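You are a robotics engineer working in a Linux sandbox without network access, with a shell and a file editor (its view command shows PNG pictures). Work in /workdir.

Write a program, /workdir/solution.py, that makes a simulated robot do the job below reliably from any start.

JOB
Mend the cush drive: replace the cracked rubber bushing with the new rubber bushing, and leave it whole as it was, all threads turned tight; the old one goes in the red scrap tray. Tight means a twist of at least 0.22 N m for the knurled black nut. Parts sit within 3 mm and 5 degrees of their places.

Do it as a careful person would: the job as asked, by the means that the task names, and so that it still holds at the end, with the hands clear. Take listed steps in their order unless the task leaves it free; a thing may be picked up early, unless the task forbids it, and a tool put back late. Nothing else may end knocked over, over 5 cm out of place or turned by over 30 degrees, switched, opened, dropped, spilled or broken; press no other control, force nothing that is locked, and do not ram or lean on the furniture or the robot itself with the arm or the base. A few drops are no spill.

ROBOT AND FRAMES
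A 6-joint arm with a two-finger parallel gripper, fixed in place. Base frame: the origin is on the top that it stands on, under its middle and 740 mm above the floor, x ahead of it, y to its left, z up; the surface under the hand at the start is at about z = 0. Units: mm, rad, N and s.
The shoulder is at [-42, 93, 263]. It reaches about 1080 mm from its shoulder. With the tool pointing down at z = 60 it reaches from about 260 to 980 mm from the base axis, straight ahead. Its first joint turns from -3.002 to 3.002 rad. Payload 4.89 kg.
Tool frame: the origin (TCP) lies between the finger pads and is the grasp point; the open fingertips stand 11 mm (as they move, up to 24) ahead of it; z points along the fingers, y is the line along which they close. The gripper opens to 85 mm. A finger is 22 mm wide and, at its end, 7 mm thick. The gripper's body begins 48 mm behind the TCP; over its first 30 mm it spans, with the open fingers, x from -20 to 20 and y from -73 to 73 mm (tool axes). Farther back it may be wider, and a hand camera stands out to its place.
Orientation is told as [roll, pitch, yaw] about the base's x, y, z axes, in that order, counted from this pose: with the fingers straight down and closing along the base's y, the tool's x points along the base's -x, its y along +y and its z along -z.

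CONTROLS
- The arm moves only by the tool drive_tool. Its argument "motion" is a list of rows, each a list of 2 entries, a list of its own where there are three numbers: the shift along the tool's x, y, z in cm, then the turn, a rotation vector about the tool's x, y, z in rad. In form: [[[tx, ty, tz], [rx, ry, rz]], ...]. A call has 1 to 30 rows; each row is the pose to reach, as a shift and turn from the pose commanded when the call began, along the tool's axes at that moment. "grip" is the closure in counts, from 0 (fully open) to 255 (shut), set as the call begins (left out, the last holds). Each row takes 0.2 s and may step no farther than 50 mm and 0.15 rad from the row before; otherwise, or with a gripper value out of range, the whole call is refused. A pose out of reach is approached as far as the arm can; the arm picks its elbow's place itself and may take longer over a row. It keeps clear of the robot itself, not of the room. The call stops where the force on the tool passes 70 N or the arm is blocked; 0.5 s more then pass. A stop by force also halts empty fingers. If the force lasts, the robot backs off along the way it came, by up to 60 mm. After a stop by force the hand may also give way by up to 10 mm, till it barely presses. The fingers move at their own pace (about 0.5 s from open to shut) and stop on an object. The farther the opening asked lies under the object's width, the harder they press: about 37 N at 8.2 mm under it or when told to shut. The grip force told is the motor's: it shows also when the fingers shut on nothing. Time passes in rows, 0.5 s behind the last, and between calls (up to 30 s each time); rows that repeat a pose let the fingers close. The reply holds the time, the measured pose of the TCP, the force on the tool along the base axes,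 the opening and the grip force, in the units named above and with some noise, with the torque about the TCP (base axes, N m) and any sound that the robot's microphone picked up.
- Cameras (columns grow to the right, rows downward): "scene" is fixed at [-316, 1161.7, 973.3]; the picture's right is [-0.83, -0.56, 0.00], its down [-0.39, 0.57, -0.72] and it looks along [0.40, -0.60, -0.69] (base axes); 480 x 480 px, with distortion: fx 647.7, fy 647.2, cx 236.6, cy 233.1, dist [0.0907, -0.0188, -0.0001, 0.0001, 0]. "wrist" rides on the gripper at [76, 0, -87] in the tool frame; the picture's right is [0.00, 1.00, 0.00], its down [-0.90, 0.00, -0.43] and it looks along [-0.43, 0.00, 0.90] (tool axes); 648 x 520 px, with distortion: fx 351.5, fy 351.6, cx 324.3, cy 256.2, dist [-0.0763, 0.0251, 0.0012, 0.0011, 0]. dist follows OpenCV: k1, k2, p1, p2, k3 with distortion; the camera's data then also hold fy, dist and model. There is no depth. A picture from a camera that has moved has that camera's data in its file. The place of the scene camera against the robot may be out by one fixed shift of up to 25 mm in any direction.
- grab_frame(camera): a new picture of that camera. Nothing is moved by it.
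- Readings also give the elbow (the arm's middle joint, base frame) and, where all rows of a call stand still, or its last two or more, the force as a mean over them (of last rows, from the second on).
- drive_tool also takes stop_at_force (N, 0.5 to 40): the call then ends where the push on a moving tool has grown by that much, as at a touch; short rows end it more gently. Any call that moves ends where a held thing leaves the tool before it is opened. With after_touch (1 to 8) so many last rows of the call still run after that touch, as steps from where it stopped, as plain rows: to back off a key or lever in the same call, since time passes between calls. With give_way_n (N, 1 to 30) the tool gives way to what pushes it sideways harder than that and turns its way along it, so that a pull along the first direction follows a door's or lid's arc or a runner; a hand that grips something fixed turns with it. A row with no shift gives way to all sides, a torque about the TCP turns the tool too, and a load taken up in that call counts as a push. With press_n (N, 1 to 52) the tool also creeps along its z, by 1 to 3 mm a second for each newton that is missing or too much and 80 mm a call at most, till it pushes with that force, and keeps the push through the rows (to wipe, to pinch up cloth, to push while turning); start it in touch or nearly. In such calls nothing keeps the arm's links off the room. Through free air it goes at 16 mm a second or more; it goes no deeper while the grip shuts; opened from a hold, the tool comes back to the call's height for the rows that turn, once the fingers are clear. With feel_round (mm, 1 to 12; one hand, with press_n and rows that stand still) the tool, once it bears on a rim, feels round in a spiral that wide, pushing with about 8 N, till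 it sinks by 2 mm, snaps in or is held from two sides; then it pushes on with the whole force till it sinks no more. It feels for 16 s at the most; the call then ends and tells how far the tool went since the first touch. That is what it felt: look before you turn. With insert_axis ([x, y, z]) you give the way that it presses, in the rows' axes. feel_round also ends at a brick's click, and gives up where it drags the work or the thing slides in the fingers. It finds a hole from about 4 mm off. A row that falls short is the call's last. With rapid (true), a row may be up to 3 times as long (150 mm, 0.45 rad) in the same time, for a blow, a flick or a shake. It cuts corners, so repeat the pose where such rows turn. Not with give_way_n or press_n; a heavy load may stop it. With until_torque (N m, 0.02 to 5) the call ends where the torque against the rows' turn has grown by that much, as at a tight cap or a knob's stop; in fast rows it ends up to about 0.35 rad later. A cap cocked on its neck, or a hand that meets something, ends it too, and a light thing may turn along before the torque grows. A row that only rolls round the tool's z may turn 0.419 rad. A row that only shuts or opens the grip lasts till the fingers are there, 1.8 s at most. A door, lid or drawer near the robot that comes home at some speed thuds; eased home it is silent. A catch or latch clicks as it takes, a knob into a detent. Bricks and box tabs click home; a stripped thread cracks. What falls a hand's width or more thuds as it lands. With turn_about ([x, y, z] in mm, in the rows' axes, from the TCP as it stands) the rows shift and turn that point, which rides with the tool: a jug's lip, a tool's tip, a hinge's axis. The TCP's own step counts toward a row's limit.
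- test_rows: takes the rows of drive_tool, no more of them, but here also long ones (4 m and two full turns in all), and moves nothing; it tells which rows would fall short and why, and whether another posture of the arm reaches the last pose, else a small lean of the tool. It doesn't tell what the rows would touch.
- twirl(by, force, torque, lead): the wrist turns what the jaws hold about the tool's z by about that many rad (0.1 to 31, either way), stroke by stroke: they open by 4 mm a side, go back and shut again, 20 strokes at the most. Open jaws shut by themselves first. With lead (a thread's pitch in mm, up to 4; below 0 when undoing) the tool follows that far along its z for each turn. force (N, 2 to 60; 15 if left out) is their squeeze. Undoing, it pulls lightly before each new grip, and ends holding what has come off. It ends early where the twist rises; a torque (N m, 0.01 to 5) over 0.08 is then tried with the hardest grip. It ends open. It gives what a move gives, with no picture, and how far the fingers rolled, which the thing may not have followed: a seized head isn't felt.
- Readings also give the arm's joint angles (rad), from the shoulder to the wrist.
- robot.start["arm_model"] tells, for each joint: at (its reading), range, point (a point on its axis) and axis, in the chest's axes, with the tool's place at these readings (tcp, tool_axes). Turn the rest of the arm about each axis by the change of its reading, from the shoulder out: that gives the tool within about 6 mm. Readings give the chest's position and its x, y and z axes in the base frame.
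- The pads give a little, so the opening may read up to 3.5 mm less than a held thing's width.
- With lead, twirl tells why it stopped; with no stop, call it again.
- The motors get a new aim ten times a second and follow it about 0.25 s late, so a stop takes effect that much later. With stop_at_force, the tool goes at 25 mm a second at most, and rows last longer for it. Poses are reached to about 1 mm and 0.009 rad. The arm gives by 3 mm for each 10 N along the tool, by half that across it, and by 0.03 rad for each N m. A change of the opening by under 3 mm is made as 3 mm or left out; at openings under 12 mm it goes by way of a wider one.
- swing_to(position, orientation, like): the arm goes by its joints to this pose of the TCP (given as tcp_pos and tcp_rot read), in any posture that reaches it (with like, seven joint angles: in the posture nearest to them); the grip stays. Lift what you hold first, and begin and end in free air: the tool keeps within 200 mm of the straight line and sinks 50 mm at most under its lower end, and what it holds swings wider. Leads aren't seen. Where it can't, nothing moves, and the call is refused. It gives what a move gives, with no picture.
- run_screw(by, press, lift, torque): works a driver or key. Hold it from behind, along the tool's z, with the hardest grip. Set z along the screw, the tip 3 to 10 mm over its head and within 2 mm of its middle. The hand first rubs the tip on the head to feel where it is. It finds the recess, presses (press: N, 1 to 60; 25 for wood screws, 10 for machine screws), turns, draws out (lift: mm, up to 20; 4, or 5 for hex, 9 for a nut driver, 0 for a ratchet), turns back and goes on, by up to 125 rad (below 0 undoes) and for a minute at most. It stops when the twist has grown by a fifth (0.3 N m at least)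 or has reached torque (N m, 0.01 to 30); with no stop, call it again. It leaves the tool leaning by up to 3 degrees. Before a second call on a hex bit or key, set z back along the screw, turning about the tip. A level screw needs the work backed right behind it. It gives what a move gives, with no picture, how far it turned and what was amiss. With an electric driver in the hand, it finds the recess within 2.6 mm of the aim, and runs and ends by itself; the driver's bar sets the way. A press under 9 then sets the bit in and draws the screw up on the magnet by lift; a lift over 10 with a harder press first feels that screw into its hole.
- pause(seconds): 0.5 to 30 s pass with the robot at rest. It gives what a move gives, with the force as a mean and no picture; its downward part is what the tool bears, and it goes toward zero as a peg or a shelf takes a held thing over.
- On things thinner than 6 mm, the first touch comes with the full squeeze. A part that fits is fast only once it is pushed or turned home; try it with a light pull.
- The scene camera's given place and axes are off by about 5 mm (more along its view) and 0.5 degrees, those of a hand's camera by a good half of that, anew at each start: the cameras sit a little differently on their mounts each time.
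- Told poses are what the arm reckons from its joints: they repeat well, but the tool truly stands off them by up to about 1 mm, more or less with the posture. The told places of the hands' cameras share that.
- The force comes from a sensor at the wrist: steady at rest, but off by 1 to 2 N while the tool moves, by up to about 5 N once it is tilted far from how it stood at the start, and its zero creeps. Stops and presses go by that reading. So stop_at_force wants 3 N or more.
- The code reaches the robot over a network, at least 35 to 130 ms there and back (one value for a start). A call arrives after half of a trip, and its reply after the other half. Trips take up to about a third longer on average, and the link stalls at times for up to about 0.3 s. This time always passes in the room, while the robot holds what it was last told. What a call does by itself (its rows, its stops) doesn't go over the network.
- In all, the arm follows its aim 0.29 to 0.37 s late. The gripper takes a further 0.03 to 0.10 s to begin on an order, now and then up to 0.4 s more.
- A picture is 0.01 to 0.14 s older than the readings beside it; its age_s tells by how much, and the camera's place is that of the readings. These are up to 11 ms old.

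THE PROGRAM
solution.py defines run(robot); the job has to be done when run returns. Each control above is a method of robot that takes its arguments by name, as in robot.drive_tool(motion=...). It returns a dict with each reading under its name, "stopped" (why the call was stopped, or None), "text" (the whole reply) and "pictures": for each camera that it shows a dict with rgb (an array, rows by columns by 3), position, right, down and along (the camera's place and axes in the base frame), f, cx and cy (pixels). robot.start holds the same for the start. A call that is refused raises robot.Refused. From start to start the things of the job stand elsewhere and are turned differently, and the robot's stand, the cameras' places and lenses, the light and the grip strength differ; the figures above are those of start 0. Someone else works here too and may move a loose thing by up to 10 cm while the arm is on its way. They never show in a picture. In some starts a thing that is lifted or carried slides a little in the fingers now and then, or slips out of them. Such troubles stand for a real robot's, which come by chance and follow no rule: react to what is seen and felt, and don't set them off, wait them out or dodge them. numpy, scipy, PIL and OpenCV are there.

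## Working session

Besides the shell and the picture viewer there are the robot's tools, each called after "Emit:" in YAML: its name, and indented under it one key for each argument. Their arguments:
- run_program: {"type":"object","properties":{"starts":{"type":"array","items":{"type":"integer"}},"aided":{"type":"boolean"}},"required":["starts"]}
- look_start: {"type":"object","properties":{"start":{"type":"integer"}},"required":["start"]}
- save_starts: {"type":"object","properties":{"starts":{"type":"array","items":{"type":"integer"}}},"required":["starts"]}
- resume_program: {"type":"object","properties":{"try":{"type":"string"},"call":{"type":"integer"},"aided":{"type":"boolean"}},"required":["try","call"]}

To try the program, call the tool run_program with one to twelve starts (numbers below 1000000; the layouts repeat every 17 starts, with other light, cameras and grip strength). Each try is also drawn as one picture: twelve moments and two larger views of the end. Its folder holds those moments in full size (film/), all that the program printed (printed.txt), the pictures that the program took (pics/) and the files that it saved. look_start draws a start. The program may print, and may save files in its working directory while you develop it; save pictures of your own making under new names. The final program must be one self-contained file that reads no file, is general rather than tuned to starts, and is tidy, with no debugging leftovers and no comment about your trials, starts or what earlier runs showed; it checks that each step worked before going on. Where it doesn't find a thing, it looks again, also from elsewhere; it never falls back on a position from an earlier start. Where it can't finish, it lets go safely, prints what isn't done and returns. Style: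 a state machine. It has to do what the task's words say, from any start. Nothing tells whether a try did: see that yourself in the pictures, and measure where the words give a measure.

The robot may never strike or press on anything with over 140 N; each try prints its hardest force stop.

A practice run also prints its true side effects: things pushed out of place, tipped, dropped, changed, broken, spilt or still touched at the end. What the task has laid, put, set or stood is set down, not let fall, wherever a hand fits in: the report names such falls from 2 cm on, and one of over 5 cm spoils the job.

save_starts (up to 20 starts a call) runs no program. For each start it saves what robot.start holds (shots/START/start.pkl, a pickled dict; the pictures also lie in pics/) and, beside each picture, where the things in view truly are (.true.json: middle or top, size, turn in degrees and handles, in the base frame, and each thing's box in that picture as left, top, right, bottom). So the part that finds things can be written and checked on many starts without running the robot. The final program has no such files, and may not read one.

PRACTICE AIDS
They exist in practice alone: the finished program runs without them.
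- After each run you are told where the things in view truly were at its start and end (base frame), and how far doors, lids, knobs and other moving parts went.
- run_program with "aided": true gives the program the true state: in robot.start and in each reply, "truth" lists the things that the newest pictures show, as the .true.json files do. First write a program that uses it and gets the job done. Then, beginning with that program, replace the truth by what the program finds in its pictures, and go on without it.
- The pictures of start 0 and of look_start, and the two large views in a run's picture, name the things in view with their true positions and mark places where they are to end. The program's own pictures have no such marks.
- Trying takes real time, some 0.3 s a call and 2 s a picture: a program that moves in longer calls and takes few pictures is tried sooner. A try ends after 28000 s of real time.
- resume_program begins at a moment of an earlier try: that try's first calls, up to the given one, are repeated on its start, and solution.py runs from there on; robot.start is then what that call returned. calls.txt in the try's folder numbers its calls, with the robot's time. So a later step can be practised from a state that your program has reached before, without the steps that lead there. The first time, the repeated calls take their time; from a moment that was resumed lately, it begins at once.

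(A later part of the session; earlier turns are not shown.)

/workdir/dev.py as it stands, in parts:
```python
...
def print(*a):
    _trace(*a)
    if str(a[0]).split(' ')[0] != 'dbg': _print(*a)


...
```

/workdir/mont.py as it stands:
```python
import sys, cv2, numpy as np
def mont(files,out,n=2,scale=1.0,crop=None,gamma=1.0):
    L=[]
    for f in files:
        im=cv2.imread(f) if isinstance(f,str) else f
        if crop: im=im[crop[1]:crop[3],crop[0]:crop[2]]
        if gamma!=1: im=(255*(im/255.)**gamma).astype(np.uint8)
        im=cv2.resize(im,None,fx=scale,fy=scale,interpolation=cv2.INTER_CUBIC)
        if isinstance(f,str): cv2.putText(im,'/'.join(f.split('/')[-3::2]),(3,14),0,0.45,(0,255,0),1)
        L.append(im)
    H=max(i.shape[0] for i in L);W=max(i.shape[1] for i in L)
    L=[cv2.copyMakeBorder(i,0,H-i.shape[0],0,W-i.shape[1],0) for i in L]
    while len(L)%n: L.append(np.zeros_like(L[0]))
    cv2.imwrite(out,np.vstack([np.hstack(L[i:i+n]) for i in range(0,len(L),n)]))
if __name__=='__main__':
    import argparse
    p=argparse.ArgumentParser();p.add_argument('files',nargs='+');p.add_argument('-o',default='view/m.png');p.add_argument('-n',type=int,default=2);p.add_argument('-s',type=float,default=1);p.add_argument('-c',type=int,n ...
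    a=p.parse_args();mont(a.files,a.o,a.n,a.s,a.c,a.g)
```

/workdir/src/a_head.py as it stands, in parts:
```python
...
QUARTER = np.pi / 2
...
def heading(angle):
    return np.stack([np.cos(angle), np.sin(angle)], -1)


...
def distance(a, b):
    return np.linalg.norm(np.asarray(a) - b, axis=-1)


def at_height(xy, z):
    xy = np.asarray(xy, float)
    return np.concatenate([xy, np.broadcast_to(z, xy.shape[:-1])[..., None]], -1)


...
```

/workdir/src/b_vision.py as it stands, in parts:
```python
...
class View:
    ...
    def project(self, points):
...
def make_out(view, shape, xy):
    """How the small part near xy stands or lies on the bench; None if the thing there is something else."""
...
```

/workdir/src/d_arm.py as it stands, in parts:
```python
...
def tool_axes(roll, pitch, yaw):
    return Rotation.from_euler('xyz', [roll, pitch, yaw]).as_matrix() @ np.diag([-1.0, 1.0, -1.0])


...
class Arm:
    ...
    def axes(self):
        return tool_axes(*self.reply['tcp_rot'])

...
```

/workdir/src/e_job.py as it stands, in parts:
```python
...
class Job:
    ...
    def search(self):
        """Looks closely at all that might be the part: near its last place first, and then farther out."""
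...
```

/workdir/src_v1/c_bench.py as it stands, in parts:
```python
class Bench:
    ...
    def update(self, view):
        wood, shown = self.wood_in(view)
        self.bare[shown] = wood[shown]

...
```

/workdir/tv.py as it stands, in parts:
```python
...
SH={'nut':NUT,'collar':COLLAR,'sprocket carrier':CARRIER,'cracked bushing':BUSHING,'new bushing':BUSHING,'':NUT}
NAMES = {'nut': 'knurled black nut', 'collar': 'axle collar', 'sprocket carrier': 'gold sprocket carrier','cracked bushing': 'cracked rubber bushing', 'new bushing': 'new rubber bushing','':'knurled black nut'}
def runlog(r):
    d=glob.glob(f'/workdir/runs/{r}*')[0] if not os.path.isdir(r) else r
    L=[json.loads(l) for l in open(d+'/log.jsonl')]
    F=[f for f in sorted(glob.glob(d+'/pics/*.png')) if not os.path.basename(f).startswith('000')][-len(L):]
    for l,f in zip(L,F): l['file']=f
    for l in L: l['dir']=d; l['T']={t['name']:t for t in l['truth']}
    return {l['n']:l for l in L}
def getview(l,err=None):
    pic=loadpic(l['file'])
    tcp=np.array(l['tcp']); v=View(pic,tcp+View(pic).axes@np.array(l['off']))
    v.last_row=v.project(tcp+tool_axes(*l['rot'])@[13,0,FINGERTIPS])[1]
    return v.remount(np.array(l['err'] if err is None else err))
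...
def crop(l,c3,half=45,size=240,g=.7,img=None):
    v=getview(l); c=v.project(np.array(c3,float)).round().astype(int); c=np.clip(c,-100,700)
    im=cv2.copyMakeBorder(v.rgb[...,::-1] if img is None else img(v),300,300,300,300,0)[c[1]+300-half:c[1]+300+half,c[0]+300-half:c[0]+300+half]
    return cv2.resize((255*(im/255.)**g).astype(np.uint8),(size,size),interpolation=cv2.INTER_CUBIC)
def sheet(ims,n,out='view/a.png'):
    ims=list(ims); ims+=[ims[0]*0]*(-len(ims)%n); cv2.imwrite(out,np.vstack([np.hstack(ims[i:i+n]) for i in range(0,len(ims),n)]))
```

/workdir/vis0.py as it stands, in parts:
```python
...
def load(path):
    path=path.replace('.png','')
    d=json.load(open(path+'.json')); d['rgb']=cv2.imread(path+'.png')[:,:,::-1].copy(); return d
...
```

```bash
cd /workdir && cat > /tmp/a6.py <<'E'
import glob,re,json,os,sys,numpy as np
for d in sorted(sum([glob.glob(f'/workdir/runs/{p}*') for p in sys.argv[1:]],[])):
    T=open(d+'/trace.txt').read().split('\n')
    al=[l for l in T if l.startswith('axle')][0]; ax=np.array(json.loads(re.search(r'\[.*?\]',al).group()))
    tr=np.array([float(x) for x in re.search(r'tray \[(.*?)\]',al).group(1).split()]); yaw=float(re.search(r'yaw (\S+)',al).group(1))
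    a=np.degrees(np.arctan2(*(tr-ax)[::-1])); a=np.radians(a+(yaw-a+45)%90-45); A=np.array([[np.cos(a),np.sin(a)],[-np.sin(a),np.cos(a)]])
    f=lambda p:(A@(np.array(p[:2])-ax)).round().astype(int).tolist()
    last=None; prev=None
    for i,l in enumerate(T):
        if 'PIC (' in l: last=eval(l.split('PIC ')[1].split(') (')[0].rstrip(')')+')')
        if l.startswith('== FISH_OUT'):
            j=i+1
            while j<len(T)-1 and not T[j].startswith(('--','==')): j+=1
            g=[x for x in T[i:j] if "'grip': 255" in x] or [x for x in T[i:j] if ' p[' in x][-1:]
            p=json.loads(re.search(r' p(\[.*?\])',g[0]).group(1)); r=json.loads(re.search(r' r(\[.*?\])',g[0]).group(1)); w=re.search(r' w(\S+)',g[0]).group(1)
            res=[x.split(': ',1)[1][:22] for x in T[i:j] if x.startswith('FISH_OUT')]
            foot=re.search(r'foot (\S+)',T[i-1]).group(1)
            if res or '-a' in os.environ.get('O','') or abs(float(w)-28)>9:
                print(d[-2:],l.split()[2],l.split()[-1],'true',f(last[0]),last[0][2],'tilt',last[2],'| est',f(p),foot,'tcpz',p[2],'yaw',round((np.degrees(r[2]-a)+180)%360-180),'w',w,res)
E
python3 /tmp/a6.py 037 036_start40 036_start45; python3 - <<'E'
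import pickle,numpy as np,glob
np.set_printoptions(precision=2,suppress=True)
s=pickle.load(open('/workdir/shots/0/start.pkl','rb')); m=s['arm_model']
for k in m: print(k,np.array(m[k]).tolist())
E
```

```text
40 cracked 170) true [104, -62] 14.0 tilt 90 | est [101, -51] 0.0 tcpz 50.6 yaw 164 w 0.0 ['the fingers missed it']
40 cracked 195) true [107, -54] 14.0 tilt 90 | est [106, -43] 0.0 tcpz 50.6 yaw 165 w 0.0 ['the fingers missed it']
40 cracked 220) true [109, -44] 14.0 tilt 90 | est [106, -34] 0.0 tcpz 50.6 yaw -150 w 0.0 ['the fingers missed it']
45 collar 100) true [88, 205] 13.0 tilt 90 | est [90, 209] 0.0 tcpz 34.4 yaw 105 w 18.1 []
45 nut 613) true [-62, -152] 16.0 tilt 180 | est [-3, -90] 0.0 tcpz 27.2 yaw 90 w 33.2 ['it sticks']
31 collar 347) true [-1, 87] 14.0 tilt 29 | est [-1, 89] 4.0 tcpz 28.5 yaw -90 w 26.0 ['it sticks']
31 collar 372) true [-1, 85] 14.0 tilt 31 | est [-1, 90] 4.0 tcpz 81.1 yaw -150 w 0.0 ['the fingers missed it']
31 collar 397) true [-1, 85] 14.0 tilt 31 | est [0, 89] 4.0 tcpz 72.1 yaw -60 w 0.0 ['the fingers missed it']
31 collar 421) true [-1, 85] 14.0 tilt 31 | est [0, 89] 4.0 tcpz 81.3 yaw -150 w 0.0 ['the fingers missed it']
31 collar 446) true [-1, 85] 14.0 tilt 31 | est [-1, 89] 4.0 tcpz 111.1 yaw -44 w 46.8 ['stopped in row 9: the ']
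31 collar 467) true [-1, 85] 14.0 tilt 31 | est [-1, 88] 4.0 tcpz 111.2 yaw -44 w 46.8 ['stopped in row 9: the ']
33 nut 251) true [2, 92] 17.0 tilt 90 | est [6, 96] 4.0 tcpz 24.7 yaw -105 w 14.0 []
33 nut 1111) true [-134, -89] 17.0 tilt 90 | est [-118, 255] 4.0 tcpz 69.6 yaw 60 w 0.0 ['the fingers missed it']
33 nut 1280) true [63, 154] 10.0 tilt 0 | est [153, 102] 0.0 tcpz 26.7 yaw 120 w 0.0 ['the fingers missed it']
33 nut 1307) true [59, 153] 10.0 tilt 0 | est [150, 102] 0.0 tcpz 26.9 yaw 165 w 0.0 ['the fingers missed it']
33 nut 1333) true [63, 122] 10.0 tilt 0 | est [144, 105] 0.0 tcpz 26.6 yaw 90 w 0.0 ['the fingers missed it']
33 nut 1362) true [50, 124] 10.0 tilt 0 | est [128, 108] 0.0 tcpz 26.5 yaw 150 w 0.0 ['the fingers missed it']
33 nut 1389) true [51, 114] 10.0 tilt 0 | est [-11, 384] 0.0 tcpz 76.8 yaw 150 w 0.0 ['the fingers missed it']
33 nut 1415) true [51, 108] 10.0 tilt 0 | est [135, 97] 4.0 tcpz 26.8 yaw -120 w 0.0 ['the fingers missed it']
35 collar 96) true [-152, -40] 7.0 tilt 0 | est [-117, 28] 0.0 tcpz 24.0 yaw 0 w 25.2 ['the part slipped out o']
35 collar 187) true [-7, 56] 105.0 tilt 88 | est [-5, 57] 94.0 tcpz 114.3 yaw 90 w 24.8 ['the part slipped out o']
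35 nut 398) true [131, -8] 17.0 tilt 90 | est [136, -9] 0.0 tcpz 28.0 yaw 135 w 3.2 ['the fingers missed it']
35 nut 421) true [98, -13] 7.0 tilt 0 | est [97, -13] 4.0 tcpz 51.5 yaw 150 w 0.0 ['the fingers missed it']
35 nut 445) true [95, -26] 7.0 tilt 0 | est [93, -25] 10.0 tcpz 72.4 yaw -150 w 0.0 ['the fingers missed it']
35 nut 470) true [95, -26] 7.0 tilt 0 | est [96, -24] 10.0 tcpz 100.4 yaw 120 w 0.0 ['the fingers missed it']
35 nut 493) true [95, -26] 7.0 tilt 0 | est [94, -25] 10.0 tcpz 52.1 yaw 150 w 0.0 ['the fingers missed it']
35 nut 517) true [97, -58] 7.0 tilt 0 | est [96, -57] 4.0 tcpz 45.6 yaw 135 w 0.0 ['the fingers missed it']
37 collar 204) true [-151, -57] 13.0 tilt 90 | est [-149, -55] 0.0 tcpz 23.9 yaw -15 w 18.0 []
37 collar 247) true [-133, 126] 13.0 tilt 90 | est [-134, 129] 0.0 tcpz 23.9 yaw 0 w 18.0 []
37 collar 291) true [-150, -64] 13.0 tilt 90 | est [-148, -62] 0.0 tcpz 24.1 yaw -30 w 18.0 []
37 collar 334) true [-134, 127] 13.0 tilt 90 | est [-133, 129] 0.0 tcpz 24.0 yaw 0 w 18.0 []
37 collar 377) true [-148, -66] 13.0 tilt 90 | est [-146, -63] 0.0 tcpz 23.9 yaw -30 w 18.0 []
37 collar 420) true [-144, 127] 13.0 tilt 90 | est [-143, 130] 0.0 tcpz 24.0 yaw 0 w 18.0 []
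37 collar 463) true [-130, -75] 13.0 tilt 90 | est [-129, -74] 0.0 tcpz 23.9 yaw -15 w 18.0 []
37 collar 627) true [-153, -62] 13.0 tilt 90 | est [-149, -61] 0.0 tcpz 24.2 yaw -30 w 18.0 []
37 collar 670) true [-142, 127] 13.0 tilt 90 | est [-142, 129] 0.0 tcpz 23.8 yaw 0 w 18.0 []
37 collar 714) true [-153, -62] 13.0 tilt 90 | est [-150, -61] 0.0 tcpz 23.7 yaw -30 w 18.0 []
37 collar 757) true [-135, 128] 13.0 tilt 90 | est [-134, 129] 0.0 tcpz 24.0 yaw 0 w 18.0 []
37 collar 801) true [-154, -62] 13.0 tilt 90 | est [-152, -61] 0.0 tcpz 23.9 yaw -30 w 18.0 []
37 collar 844) true [-131, 127] 13.0 tilt 90 | est [-131, 128] 0.0 tcpz 24.1 yaw 0 w 18.0 []
37 collar 888) true [-143, -68] 13.0 tilt 90 | est [-141, -66] 0.0 tcpz 23.9 yaw -30 w 18.0 []
37 collar 931) true [-113, 127] 13.0 tilt 90 | est [-113, 129] 0.0 tcpz 24.0 yaw -15 w 18.0 []
37 collar 974) true [-148, -67] 13.0 tilt 90 | est [-146, -66] 0.0 tcpz 24.0 yaw -30 w 18.0 []
37 collar 1017) true [-133, 127] 13.0 tilt 90 | est [-131, 130] 0.0 tcpz 23.9 yaw 0 w 18.0 []
39 collar 230) true [128, 1] 9.0 tilt 180 | est [130, 1] 4.0 tcpz 54.4 yaw 120 w 0.0 ['the fingers missed it']
39 collar 253) true [119, -1] 9.0 tilt 180 | est [120, -2] 4.0 tcpz 54.2 yaw -164 w 0.0 ['the fingers missed it']
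39 collar 344) true [-99, 14] 9.0 tilt 0 | est [-93, 14] 34.0 tcpz 52.1 yaw 16 w 0.0 ['the fingers missed it']
39 collar 368) true [-99, 14] 9.0 tilt 0 | est [-99, 14] 4.0 tcpz 75.0 yaw -59 w 0.0 ['the fingers missed it']
39 collar 393) true [-93, 19] 9.0 tilt 0 | est [-92, 19] 16.0 tcpz 105.3 yaw 46 w 46.0 ['stopped in row 8: the ']
39 collar 414) true [-93, 19] 9.0 tilt 0 | est [-90, 17] 22.0 tcpz 103.5 yaw 45 w 0.0 ['the fingers missed it']
39 collar 438) true [-93, 19] 9.0 tilt 0 | est [-92, 19] 16.0 tcpz 48.8 yaw -29 w 0.0 ['the fingers missed it']
39 collar 463) true [-93, 22] 9.0 tilt 0 | est [-93, 20] 28.0 tcpz 105.4 yaw -74 w 0.0 ['the fingers missed it']
40 collar 718) true [101, -152] 13.0 tilt 90 | est [101, -152] 0.0 tcpz 24.1 yaw 180 w 18.0 []
40 collar 763) true [-159, 72] 13.0 tilt 90 | est [-159, 71] 0.0 tcpz 24.0 yaw 15 w 18.0 []
40 collar 922) true [98, -150] 9.0 tilt 0 | est [138, 324] 4.0 tcpz 51.9 yaw 90 w 0.0 ['the fingers missed it']
40 collar 950) true [98, -150] 9.0 tilt 0 | est [139, 324] 4.0 tcpz 78.9 yaw 180 w 0.0 ['the fingers missed it']
40 collar 977) true [98, -150] 9.0 tilt 0 | est [139, 328] 0.0 tcpz 74.0 yaw 120 w 0.0 ['the fingers missed it']
40 collar 1004) true [98, -150] 9.0 tilt 0 | est [139, 324] 4.0 tcpz 74.2 yaw 60 w 0.0 ['the fingers missed it']
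44 collar 533) true [-144, 163] 13.0 tilt 90 | est [-142, 165] 4.0 tcpz 33.3 yaw 90 w 17.9 []
45 nut 684) true [-148, -74] 7.0 tilt 0 | est [-122, 330] 0.0 tcpz 76.7 yaw 105 w 0.0 ['the fingers missed it']
45 nut 711) true [-148, -74] 7.0 tilt 0 | est [55, 319] 4.0 tcpz 39.6 yaw 121 w 0.0 ['stopped in row 2: the ']
45 nut 742) true [-148, -74] 7.0 tilt 0 | est [38, 318] 4.0 tcpz 24.0 yaw 135 w 8.8 ['the fingers missed it']
45 nut 804) true [-91, 9] 9.0 tilt 13 | est [-94, 342] 0.0 tcpz 81.5 yaw 90 w 0.0 ['the fingers missed it']
46 nut 593) true [-158, -11] 7.0 tilt 180 | est [62, 326] 4.0 tcpz 66.7 yaw 105 w 0.0 ['the fingers missed it']
46 nut 620) true [-158, -11] 7.0 tilt 180 | est [203, 340] 0.0 tcpz 79.0 yaw 90 w 0.0 ['the fingers missed it']
at [0.83235, 0.23562, 0.0, 1.54113, 1.77727, 1.56992, 0.83392]
range [[-2.96706, 2.96706], [-1.65806, 1.95477], [0.0, 0.0], [0.03491, 2.86234], [-1.15192, 4.76475], [-2.96706, 2.96706], [-3.05433, 3.05433]]
point [[60.0, 0.0, 0.0], [-42.0, 92.9, 0.0], [-42.0, 92.9, 0.0], [121.6, 78.1, 413.3], [379.9, 361.8, 333.1], [286.0, 447.3, 333.1], [353.3, 521.4, 233.2]]
axis [[0.0, 0.0, 1.0], [-0.7395, 0.6732, 0.0], [0.0, 0.0, 0.0], [-0.7395, 0.6732, 0.0], [0.7395, -0.6732, 0.0], [-0.6732, -0.7395, -0.0005], [-0.0003, 0.0009, -1.0]]
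slides [False, False, False, False, False, False, False]
tcp [353.3, 521.5, 91.1]
tool_axes [[-1.0, 0.0016, 0.0003], [0.0016, 1.0, 0.0009], [-0.0003, 0.0009, -1.0]]
```

```bash
cd /workdir && for d in runs/02[34]* runs/03[4-7]*; do l=$(grep -n "hardest press of base\|arm was blocked" $d/trace.txt | head -1); [ -n "$l" ] && echo $d $(head -${l%%:*} $d/trace.txt | grep "^==" | tail -1 | cut -c1-30) $(echo "$l" | sed 's/ F\[.*w[0-9.]* / /' | cut -c1-170); done; cat > /tmp/a7.py <<'E'
import sys; sys.path.insert(0,'/workdir')
from tv import *
import re
pivot=np.array([60.,0])
def links(tcp,axes):
    W=tcp-242*axes[:,2]; x,y=W[:2]-pivot; b=np.arctan2(y,x)-np.arcsin(134/np.hypot(x,y)); n=np.array([-np.sin(b),np.cos(b),0])
    a5=np.cross(axes[:,2],n); a5/=np.linalg.norm(a5)
    if a5@[np.cos(b),np.sin(b),0]<0 and axes[2,2]<0: a5=-a5
    return W,W-100*a5,W-100*a5-127*n
for d in sorted(glob.glob('runs/03[5-7]*')):
    L=runlog(d); T={}
    for l in list(L.values())[:9]: T.update(l['T'])
    ax=np.array(list(L.values())[8]['axle']); yaw=np.radians(T['gold sprocket carrier']['yaw']); A=np.array([heading(yaw),heading(yaw+QUARTER)])
    f=lambda p:np.r_[A@(p[:2]-ax),p[2]].round().astype(int).tolist()
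    lf=T.get('leaflet'); M=[json.loads(x) for x in open(d+'/moves.jsonl')]
    for l in open(d+'/trace.txt'):
        if 'arm was blocked' in l and ' p[' in l:
            p=np.array(json.loads(re.search(r' p(\[.*?\])',l).group(1))); r=json.loads(re.search(r' r(\[.*?\])',l).group(1))
            print(d[5:],'tcp',f(p),'lean',r[1],[f(x) for x in links(p,tool_axes(*r))],'leaflet',lf and (f(np.array(lf['centre'])),lf['yaw']-round(np.degrees(yaw)),lf['size']))
E
python3 /tmp/a7.py
```

```text
runs/036_start44 == TIP_OVER nut (after call 96 1281: 974 t1629.7 17r {'stop_at_force': 5} p[755.8,-58.6,69.1] r[-0.035,1.119,1.625] q-1.7 the measured one ['the forearm leant on something,up to 71 N','hardest press o
runs/037_start30 == TIP_OVER nut (after call 69 1010: 705 t1121.6 17r {'stop_at_force': 5} p[188.9,759.8,81.2] r[-0.049,1.124,3.119] q-1.8 the measured one ['the forearm leant on something,up to 80 N','hardest press o
runs/037_start33 == TIP_OVER nut (after call 38 518: 396 t620.4 17r {'stop_at_force': 5} p[218.5,707.6,67.1] r[-0.035,1.119,3.067] q-1.7 the measured one ['the forearm leant on something,up to 79 N','hardest press of
runs/037_start46 == TIP_OVER nut (after call 53 707: 547 t907.3 17r {'stop_at_force': 5} p[625.4,-440.9,53.6] r[-0.038,1.121,1.056] q-1.7 the measured one ['the forearm leant on something,up to 80 N','hardest press of
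036_start44 tcp [-156, 3, 69] lean 1.119 [[-136, -213, 175], [-36, -210, 163], [-41, -83, 163]] leaflet ([-60, 263, 133], -6.0, [420.0, 193.0, 265.0])
037_start30 tcp [-160, 34, 81] lean 1.124 [[-153, -184, 186], [-55, -190, 167], [-47, -63, 167]] leaflet ([-98, 332, 133], -11.0, [420.0, 193.0, 265.0])
037_start30 tcp [-149, -44, 106] lean 1.122 [[-38, -232, 211], [31, -232, 139], [30, -105, 139]] leaflet ([-98, 332, 133], -11.0, [420.0, 193.0, 265.0])
037_start30 tcp [-160, 40, 81] lean 1.119 [[-154, -178, 186], [-56, -184, 168], [-48, -58, 168]] leaflet ([-98, 332, 133], -11.0, [420.0, 193.0, 265.0])
037_start30 tcp [-148, -43, 109] lean 1.129 [[-36, -231, 213], [32, -231, 140], [32, -104, 140]] leaflet ([-98, 332, 133], -11.0, [420.0, 193.0, 265.0])
037_start30 tcp [-160, 39, 82] lean 1.119 [[-153, -179, 188], [-55, -185, 168], [-47, -58, 168]] leaflet ([-98, 332, 133], -11.0, [420.0, 193.0, 265.0])
037_start33 tcp [-158, 14, 67] lean 1.119 [[-165, -204, 173], [-67, -214, 158], [-54, -88, 158]] leaflet ([53, 218, 133], 0.0, [420.0, 193.0, 265.0])
037_start33 tcp [-157, 15, 66] lean 1.121 [[-166, -203, 171], [-67, -213, 157], [-54, -87, 157]] leaflet ([53, 218, 133], 0.0, [420.0, 193.0, 265.0])
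037_start33 tcp [-158, 56, 93] lean 0.766 [[-213, 214, 267], [-147, 170, 329], [-76, 274, 329]] leaflet ([53, 218, 133], 0.0, [420.0, 193.0, 265.0])
037_start46 tcp [-155, -36, 54] lean 1.121 [[-87, -243, 159], [9, -219, 144], [-22, -96, 144]] leaflet ([-21, 275, 133], -17.0, [420.0, 193.0, 265.0])
```

```bash
cd /workdir && cat > /tmp/a8.py <<'E'
import sys; sys.path.insert(0,'/workdir')
from tv import *
pivot=np.array([60.,0])
def links(tcp,axes):
    W=tcp-242*axes[:,2]; x,y=W[:2]-pivot; b=np.arctan2(y,x)-np.arcsin(134/np.hypot(x,y)); n=np.array([-np.sin(b),np.cos(b),0])
    a5=np.cross(axes[:,2],n); a5/=np.linalg.norm(a5)
    if a5@[np.cos(b),np.sin(b),0]<0 and axes[2,2]<0: a5=-a5
    return W,W-100*a5-127*n
for d in sorted(sum([glob.glob(f'runs/{p}*') for p in sys.argv[1:]],[])):
    L=runlog(d); ls=list(L.values()); T={}
    for l in ls[:9]: T.update(l['T'])
    ax=np.array(ls[8]['axle']); yaw=np.radians(T['gold sprocket carrier']['yaw']); A=np.array([heading(yaw),heading(yaw+QUARTER)])
    f=lambda p:np.r_[A@(np.array(p[:2])-ax),p[2]].round().astype(int).tolist()
    M=[json.loads(x) for x in open(d+'/moves.jsonl')]
    for name in ('leaflet','red scrap tray','blue brake shoes box','small yellow marked gear'):
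        first=None; ok=0; shown=0
        for l in ls:
            c=[t for t in l['truth'] if t['name']==name and 'centre' in t]
            if not c: continue
            c=np.array(c[0]['centre'])
            if first is None: first=c
            if distance(c,first)>1.5:
                mv=[m for m in M if ok<=m['n']<=l['n']]; m=min(mv,key=lambda m:m['tcp'][2]+(0 if name!='leaflet' else -f(m['tcp'])[1]*.5))
                print(d[5:],name[:9],f(first),'by',round(distance(c,first)),'calls',ok,l['n'],m['state'],'tcp',f(m['tcp']),'yaw',round((np.degrees(m['rot'][2]-yaw)+180)%360-180),'lean',m['rot'][1],'w',m['w'],[f(x) for x in links(np.array(m['tcp']),tool_axes(*m['rot']))] if name=='leaflet' else '')
                shown+=1; first=c
                if shown>=2: break
            ok=l['n']
E
python3 /tmp/a8.py 024 035 036 037; grep -A14 "== REVIEW collar (after call 2[0-2]" runs/037_start37/trace.txt | head -0; awk '/after call 204/,/after call 292/' runs/037_start37/trace.txt | grep "dbg" | head
```

```text
036_start40 red scrap [210, -15, 15] by 2 calls 245 265 FISH_OUT tcp [106, -34, 25] yaw 120 lean -0.004 w 48.1 
036_start44 leaflet [-60, 263, 133] by 3 calls 96 986 FISH_OUT tcp [-91, 149, 21] yaw 90 lean 0.0 w 46.3 [[-91, 149, 263], [59, 210, 263]]
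036_start47 leaflet [-98, 332, 133] by 29 calls 205 228 TIP_OVER tcp [-87, 162, 29] yaw 70 lean -0.351 w 44.1 [[-115, 84, 256], [28, 158, 253]]
037_start30 red scrap [210, -15, 15] by 10 calls 628 646 PICK_UP tcp [-159, -24, 24] yaw -110 lean -0.003 w 32.9 
037_start31 leaflet [87, 272, 133] by 4 calls 277 336 TIP_OVER tcp [-161, 71, 25] yaw 131 lean 0.787 w 41.1 [[-273, 201, 196], [-168, 306, 259]]
037_start31 leaflet [87, 276, 133] by 10 calls 548 566 PICK_UP tcp [-7, 168, 24] yaw 62 lean -0.002 w 33.7 [[-7, 167, 266], [126, 260, 266]]
037_start33 leaflet [53, 218, 133] by 2 calls 222 240 PICK_UP tcp [-153, -53, 25] yaw -102 lean -0.001 w 47.6 [[-153, -52, 267], [-18, 37, 267]]
037_start33 leaflet [53, 220, 133] by 3 calls 352 368 FISH_OUT tcp [-15, 99, 20] yaw -90 lean 0.014 w 54.5 [[-15, 95, 262], [140, 140, 262]]
037_start33 red scrap [210, -15, 15] by 6 calls 156 174 PICK_UP tcp [-152, -51, 24] yaw -101 lean 0.002 w 47.1 
037_start35 red scrap [211, -15, 15] by 46 calls 398 410 FISH_OUT tcp [137, -8, 24] yaw 135 lean 0.002 w 54.3 
037_start35 red scrap [196, 28, 15] by 13 calls 421 434 FISH_OUT tcp [98, -13, 50] yaw 150 lean 0.0 w 54.3 
037_start37 red scrap [211, -16, 15] by 5 calls 538 556 PICK_UP tcp [-151, -57, 26] yaw 75 lean 0.002 w 40.4 
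037_start39 red scrap [210, -15, 15] by 2 calls 169 187 PICK_UP tcp [112, -144, 27] yaw 63 lean -0.004 w 25.3 
037_start39 red scrap [212, -15, 15] by 9 calls 230 242 FISH_OUT tcp [129, 0, 52] yaw 120 lean 0.0 w 46.5 
037_start39 small yel [240, -230, 9] by 5 calls 314 333 PICK_UP tcp [109, -138, 27] yaw 92 lean 0.0 w 40.0 
037_start40 leaflet [-6, 312, 133] by 17 calls 792 821 TIP_OVER tcp [-159, 84, 26] yaw 119 lean 0.789 w 25.2 [[-242, 234, 196], [-118, 315, 259]]
037_start40 leaflet [-9, 329, 133] by 91 calls 898 908 REVIEW tcp [-29, 385, 141] yaw 93 lean -0.007 w 86.0 [[-40, 383, 383], [120, 406, 386]]
037_start44 leaflet [-60, 263, 133] by 2 calls 533 551 FISH_OUT tcp [-141, 164, 32] yaw 90 lean 0.002 w 46.0 [[-142, 165, 273], [6, 228, 274]]
037_start45 leaflet [-90, 268, 133] by 26 calls 619 670 TIP_OVER tcp [-151, -11, 27] yaw 60 lean -0.417 w 50.4 [[-199, -96, 248], [-112, 38, 272]]
037_start45 leaflet [-96, 293, 133] by 102 calls 681 684 REVIEW tcp [-121, 332, 105] yaw 102 lean 0.0 w 86.1 [[-122, 331, 347], [29, 390, 347]]
037_start45 red scrap [209, -15, 15] by 2 calls 236 254 PICK_UP tcp [146, 116, 26] yaw -92 lean 0.002 w 39.9 
037_start45 red scrap [211, -15, 15] by 3 calls 487 505 PICK_UP tcp [-156, -51, 24] yaw -93 lean 0.0 w 47.2 
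037_start46 leaflet [-21, 275, 133] by 50 calls 192 215 TIP_OVER tcp [-136, 20, 27] yaw 15 lean -0.416 w 48.1 [[-230, -6, 248], [-126, 112, 286]]
037_start46 leaflet [-7, 323, 133] by 10 calls 503 521 PICK_UP tcp [-23, 206, 24] yaw 68 lean 0.002 w 48.1 [[-24, 206, 266], [124, 272, 267]]
dbg seat 0.3 [2. 2. 4.]
dbg stray 0.87 [ 531.1 -124.5   12. ]
dbg lying 0.82
dbg make_out 0.28 -0.66 0.18 Sighting(xy=array([ 530.1, -127.5]), stance=<Stance.LYING: 2>, yaw=np.float64(2.2689280275926285))
dbg lying 0.81
dbg make_out 0.33 -0.66 0.17 Sighting(xy=array([ 530.1, -127.5]), stance=<Stance.LYING: 2>, yaw=np.float64(2.2689280275926285))
dbg seat 0.3 [ 0.  -2.   5.5]
dbg stray 0.77 [ 381.1 -250.5   12. ]
dbg lying 0.8
dbg make_out 0.27 -0.68 -0.02 Sighting(xy=array([ 384.1, -253.5]), stance=<Stance.LYING: 2>, yaw=np.float64(1.9198621771937625))
```

```bash
cd /workdir && awk '/after call 204/,/after call 250/' runs/037_start37/trace.txt | awk '/== REVIEW/{r=1} /^== [^R]|^--/{r=0} !(r && /^  [0-9]/)' | grep -A16 "== PICK_UP" | cut -c1-150 | head -24; cat > /tmp/a9.py <<'E'
import sys; sys.path.insert(0,'/workdir')
from tv import *
import io,contextlib
ims=[];n=0
for d in sorted(glob.glob('runs/03[5-7]*')):
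    for l in runlog(d).values():
        if l['state'] in('PICK_UP',) and 95<l['tcp'][2]<125 and l['part']!='sprocket carrier':
            t=l['T'].get(NAMES[l['part']])
            if not t or abs(t['tilt']-90)>5 or distance(t['centre'][:2],np.array(l['tcp'][:2]))>15: continue
            v=getview(l)
            with contextlib.redirect_stdout(io.StringIO()): s=make_out(v,SH[l['part']],np.array(t['centre'][:2]))
            print(d[-2:],l['n'],l['part'][:3],'true',t['yaw'],'est',s and round(np.degrees(s.yaw)),'cam',round(np.degrees(l['rot'][2])),end=' | ' if n%3<2 else '\n'); n+=1
            if l['part']=='collar' and len(ims)<24:
                im=crop(l,t['centre'],half=45,size=150)
                if s:
                    c=v.project(np.array(t['centre'],float)); e=v.project(np.array(t['centre'])+at_height(16*heading(s.yaw),0)); cv2.line(im,(75,75),tuple((75+(e-c)*150/90).astype(int).tolist()),(0,255,0),1)
                cv2.putText(im,f"{d[-2:]} {l['n']}",(2,12),0,.4,(0,255,255),1); ims.append(im)
sheet(ims[::1],8)
E
python3 /tmp/a9.py | cut -c1-150 | head -14
```

```text
== PICK_UP collar (after call 234)
  235 t369.2 2r {'grip': 135} p[531.0,-124.3,103.3] r[-0.002,-0.005,1.042] q-1.6 F[-0.08,-0.51,0.31] T0.01 w40.4  
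  236 t370.3 2r  p[530.1,-127.5,103.2] r[-0.002,-0.005,1.042] q-1.6 F[0.1,-0.6,0.3] T-0.01 w40.0  
  237 PIC ([529.0, -130.0, 13.0], -30.0, 90)
dbg lying 0.81
dbg make_out 0.33 -0.66 0.17 Sighting(xy=array([ 530.1, -127.5]), stance=<Stance.LYING: 2>, yaw=np.float64(2.2689280275926285))
== TIP_OVER collar (after call 237)
  238 t371.7 2r {'grip': 129} p[530.2,-127.4,103.1] r[0.005,0.0,1.042] q-1.6 F[-0.11,-0.55,0.3] T-0.01 w43.2  
  239 t373.0 3r  p[529.9,-127.5,183.9] r[0.0,0.0,1.042] q-1.6 F[-0.3,-0.5,-0.3] T-0.02 w43.2  
  240 t374.9 6r  p[530.5,-127.8,183.9] r[-0.002,0.003,-0.871] q0.3 F[0.0,-0.7,-0.2] T-0.01 w43.2  
  241 t376.4 4r  p[530.6,-127.6,150.3] r[-0.002,0.003,-0.869] q0.3 F[0.0,-0.8,0.5] T-0.01 w43.2  
  242 t377.9 4r  p[526.4,-122.8,118.1] r[-0.007,-0.351,-0.867] q0.4 F[-0.7,-0.2,0.2] T0.02 w43.2  
  243 t382.1 2r {'stop_at_force': 6} p[526.8,-123.1,28.2] r[-0.007,-0.351,-0.867] q0.4 F[-1.0,-0.6,-0.1] T0.08 w43.2  
  244 t384.0 2r {'grip': 255} p[526.7,-123.0,28.0] r[-0.006,-0.351,-0.868] q0.4 F[-0.84,-0.56,0.11] T0.07 w18.0  
  245 t385.3 2r {'grip': 177} p[526.7,-123.0,27.9] r[-0.006,-0.351,-0.868] q0.4 F[-0.87,-0.61,0.12] T0.08 w26.4  
  246 t386.4 2r  p[526.8,-123.0,67.8] r[-0.006,-0.351,-0.868] q0.4 F[-0.5,-0.5,-0.2] T0.02 w26.4  
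  247 t387.9 4r  p[526.7,-122.8,184.3] r[0.0,0.002,-0.867] q0.3 F[-0.1,-0.7,-0.2] T-0.02 w26.4  
--
== PICK_UP collar (after call 278)
  279 t438.3 2r {'grip': 135} p[380.2,-249.8,103.3] r[0.0,0.0,0.513] q-1.5 F[0.13,-0.79,0.34] T0.0 w40.4  
  280 t439.4 2r  p[384.0,-253.8,103.5] r[-0.002,0.0,0.513] q-1.5 F[-0.1,-0.7,-0.1] T-0.01 w40.4  
  281 PIC ([383.0, -253.0, 13.0], -74.0, 90)
dbg lying 0.8
dbg make_out 0.23 -0.67 -0.05 Sighting(xy=array([ 385.1, -252.5]), stance=<Stance.LYING: 2>, yaw=np.float64(1.9198621771937625))
34 200 new true -27.0 est 60 cam -5 | 34 235 new true -7.0 est 80 cam -140 | 34 270 new true -18.0 est 70 cam 10
39 292 new true 126.0 est 30 cam 62 | 40 380 col true -38.0 est 60 cam -27 | 45 277 new true -14.0 est 80 cam -77
47 205 new true -110.0 est 160 cam 114 | 47 316 new true -180.0 est 90 cam 99 | 47 386 new true 151.0 est 60 cam 174
47 429 new true -148.0 est 120 cam 145 | 30 243 col true 14.0 est 90 cam 160 | 31 234 col true -47.0 est 220 cam 137
31 277 col true -32.0 est 50 cam 137 | 33 283 nut true 0.0 est 190 cam 154 | 33 462 nut true 94.0 est None cam 168
33 712 nut true 94.0 est None cam -72 | 33 792 nut true -85.0 est None cam 169 | 33 999 nut true 64.0 est None cam -146
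33 1182 nut true 98.0 est 0 cam 64 | 37 194 col true -60.0 est 130 cam 45 | 37 237 col true -30.0 est None cam 60
37 281 col true -74.0 est None cam 29 | 37 324 col true -45.0 est None cam 59 | 37 367 col true -75.0 est None cam 30
37 410 col true -45.0 est None cam 60 | 37 453 col true 105.0 est 0 cam 0 | 37 498 col true 121.0 est None cam -30
37 573 col true -147.0 est 140 cam 150 | 37 617 col true -91.0 est 130 cam 29 | 37 660 col true 135.0 est 110 cam 59
37 704 col true 105.0 est 310 cam 30 | 37 747 col true 135.0 est 110 cam 60 | 37 791 col true 105.0 est 130 cam 30
37 834 col true 134.0 est 100 cam 60 | 37 878 col true -74.0 est 120 cam 30 | 37 921 col true -46.0 est 0 cam 45
37 964 col true -90.0 est None cam 30 | 37 1007 col true -45.0 est None cam 60 | 40 663 col true 9.0 est None cam 93
40 708 col true -44.0 est None cam 48 | 40 753 col true -31.0 est 0 cam 33 | 40 797 col true -15.0 est None cam 33
```

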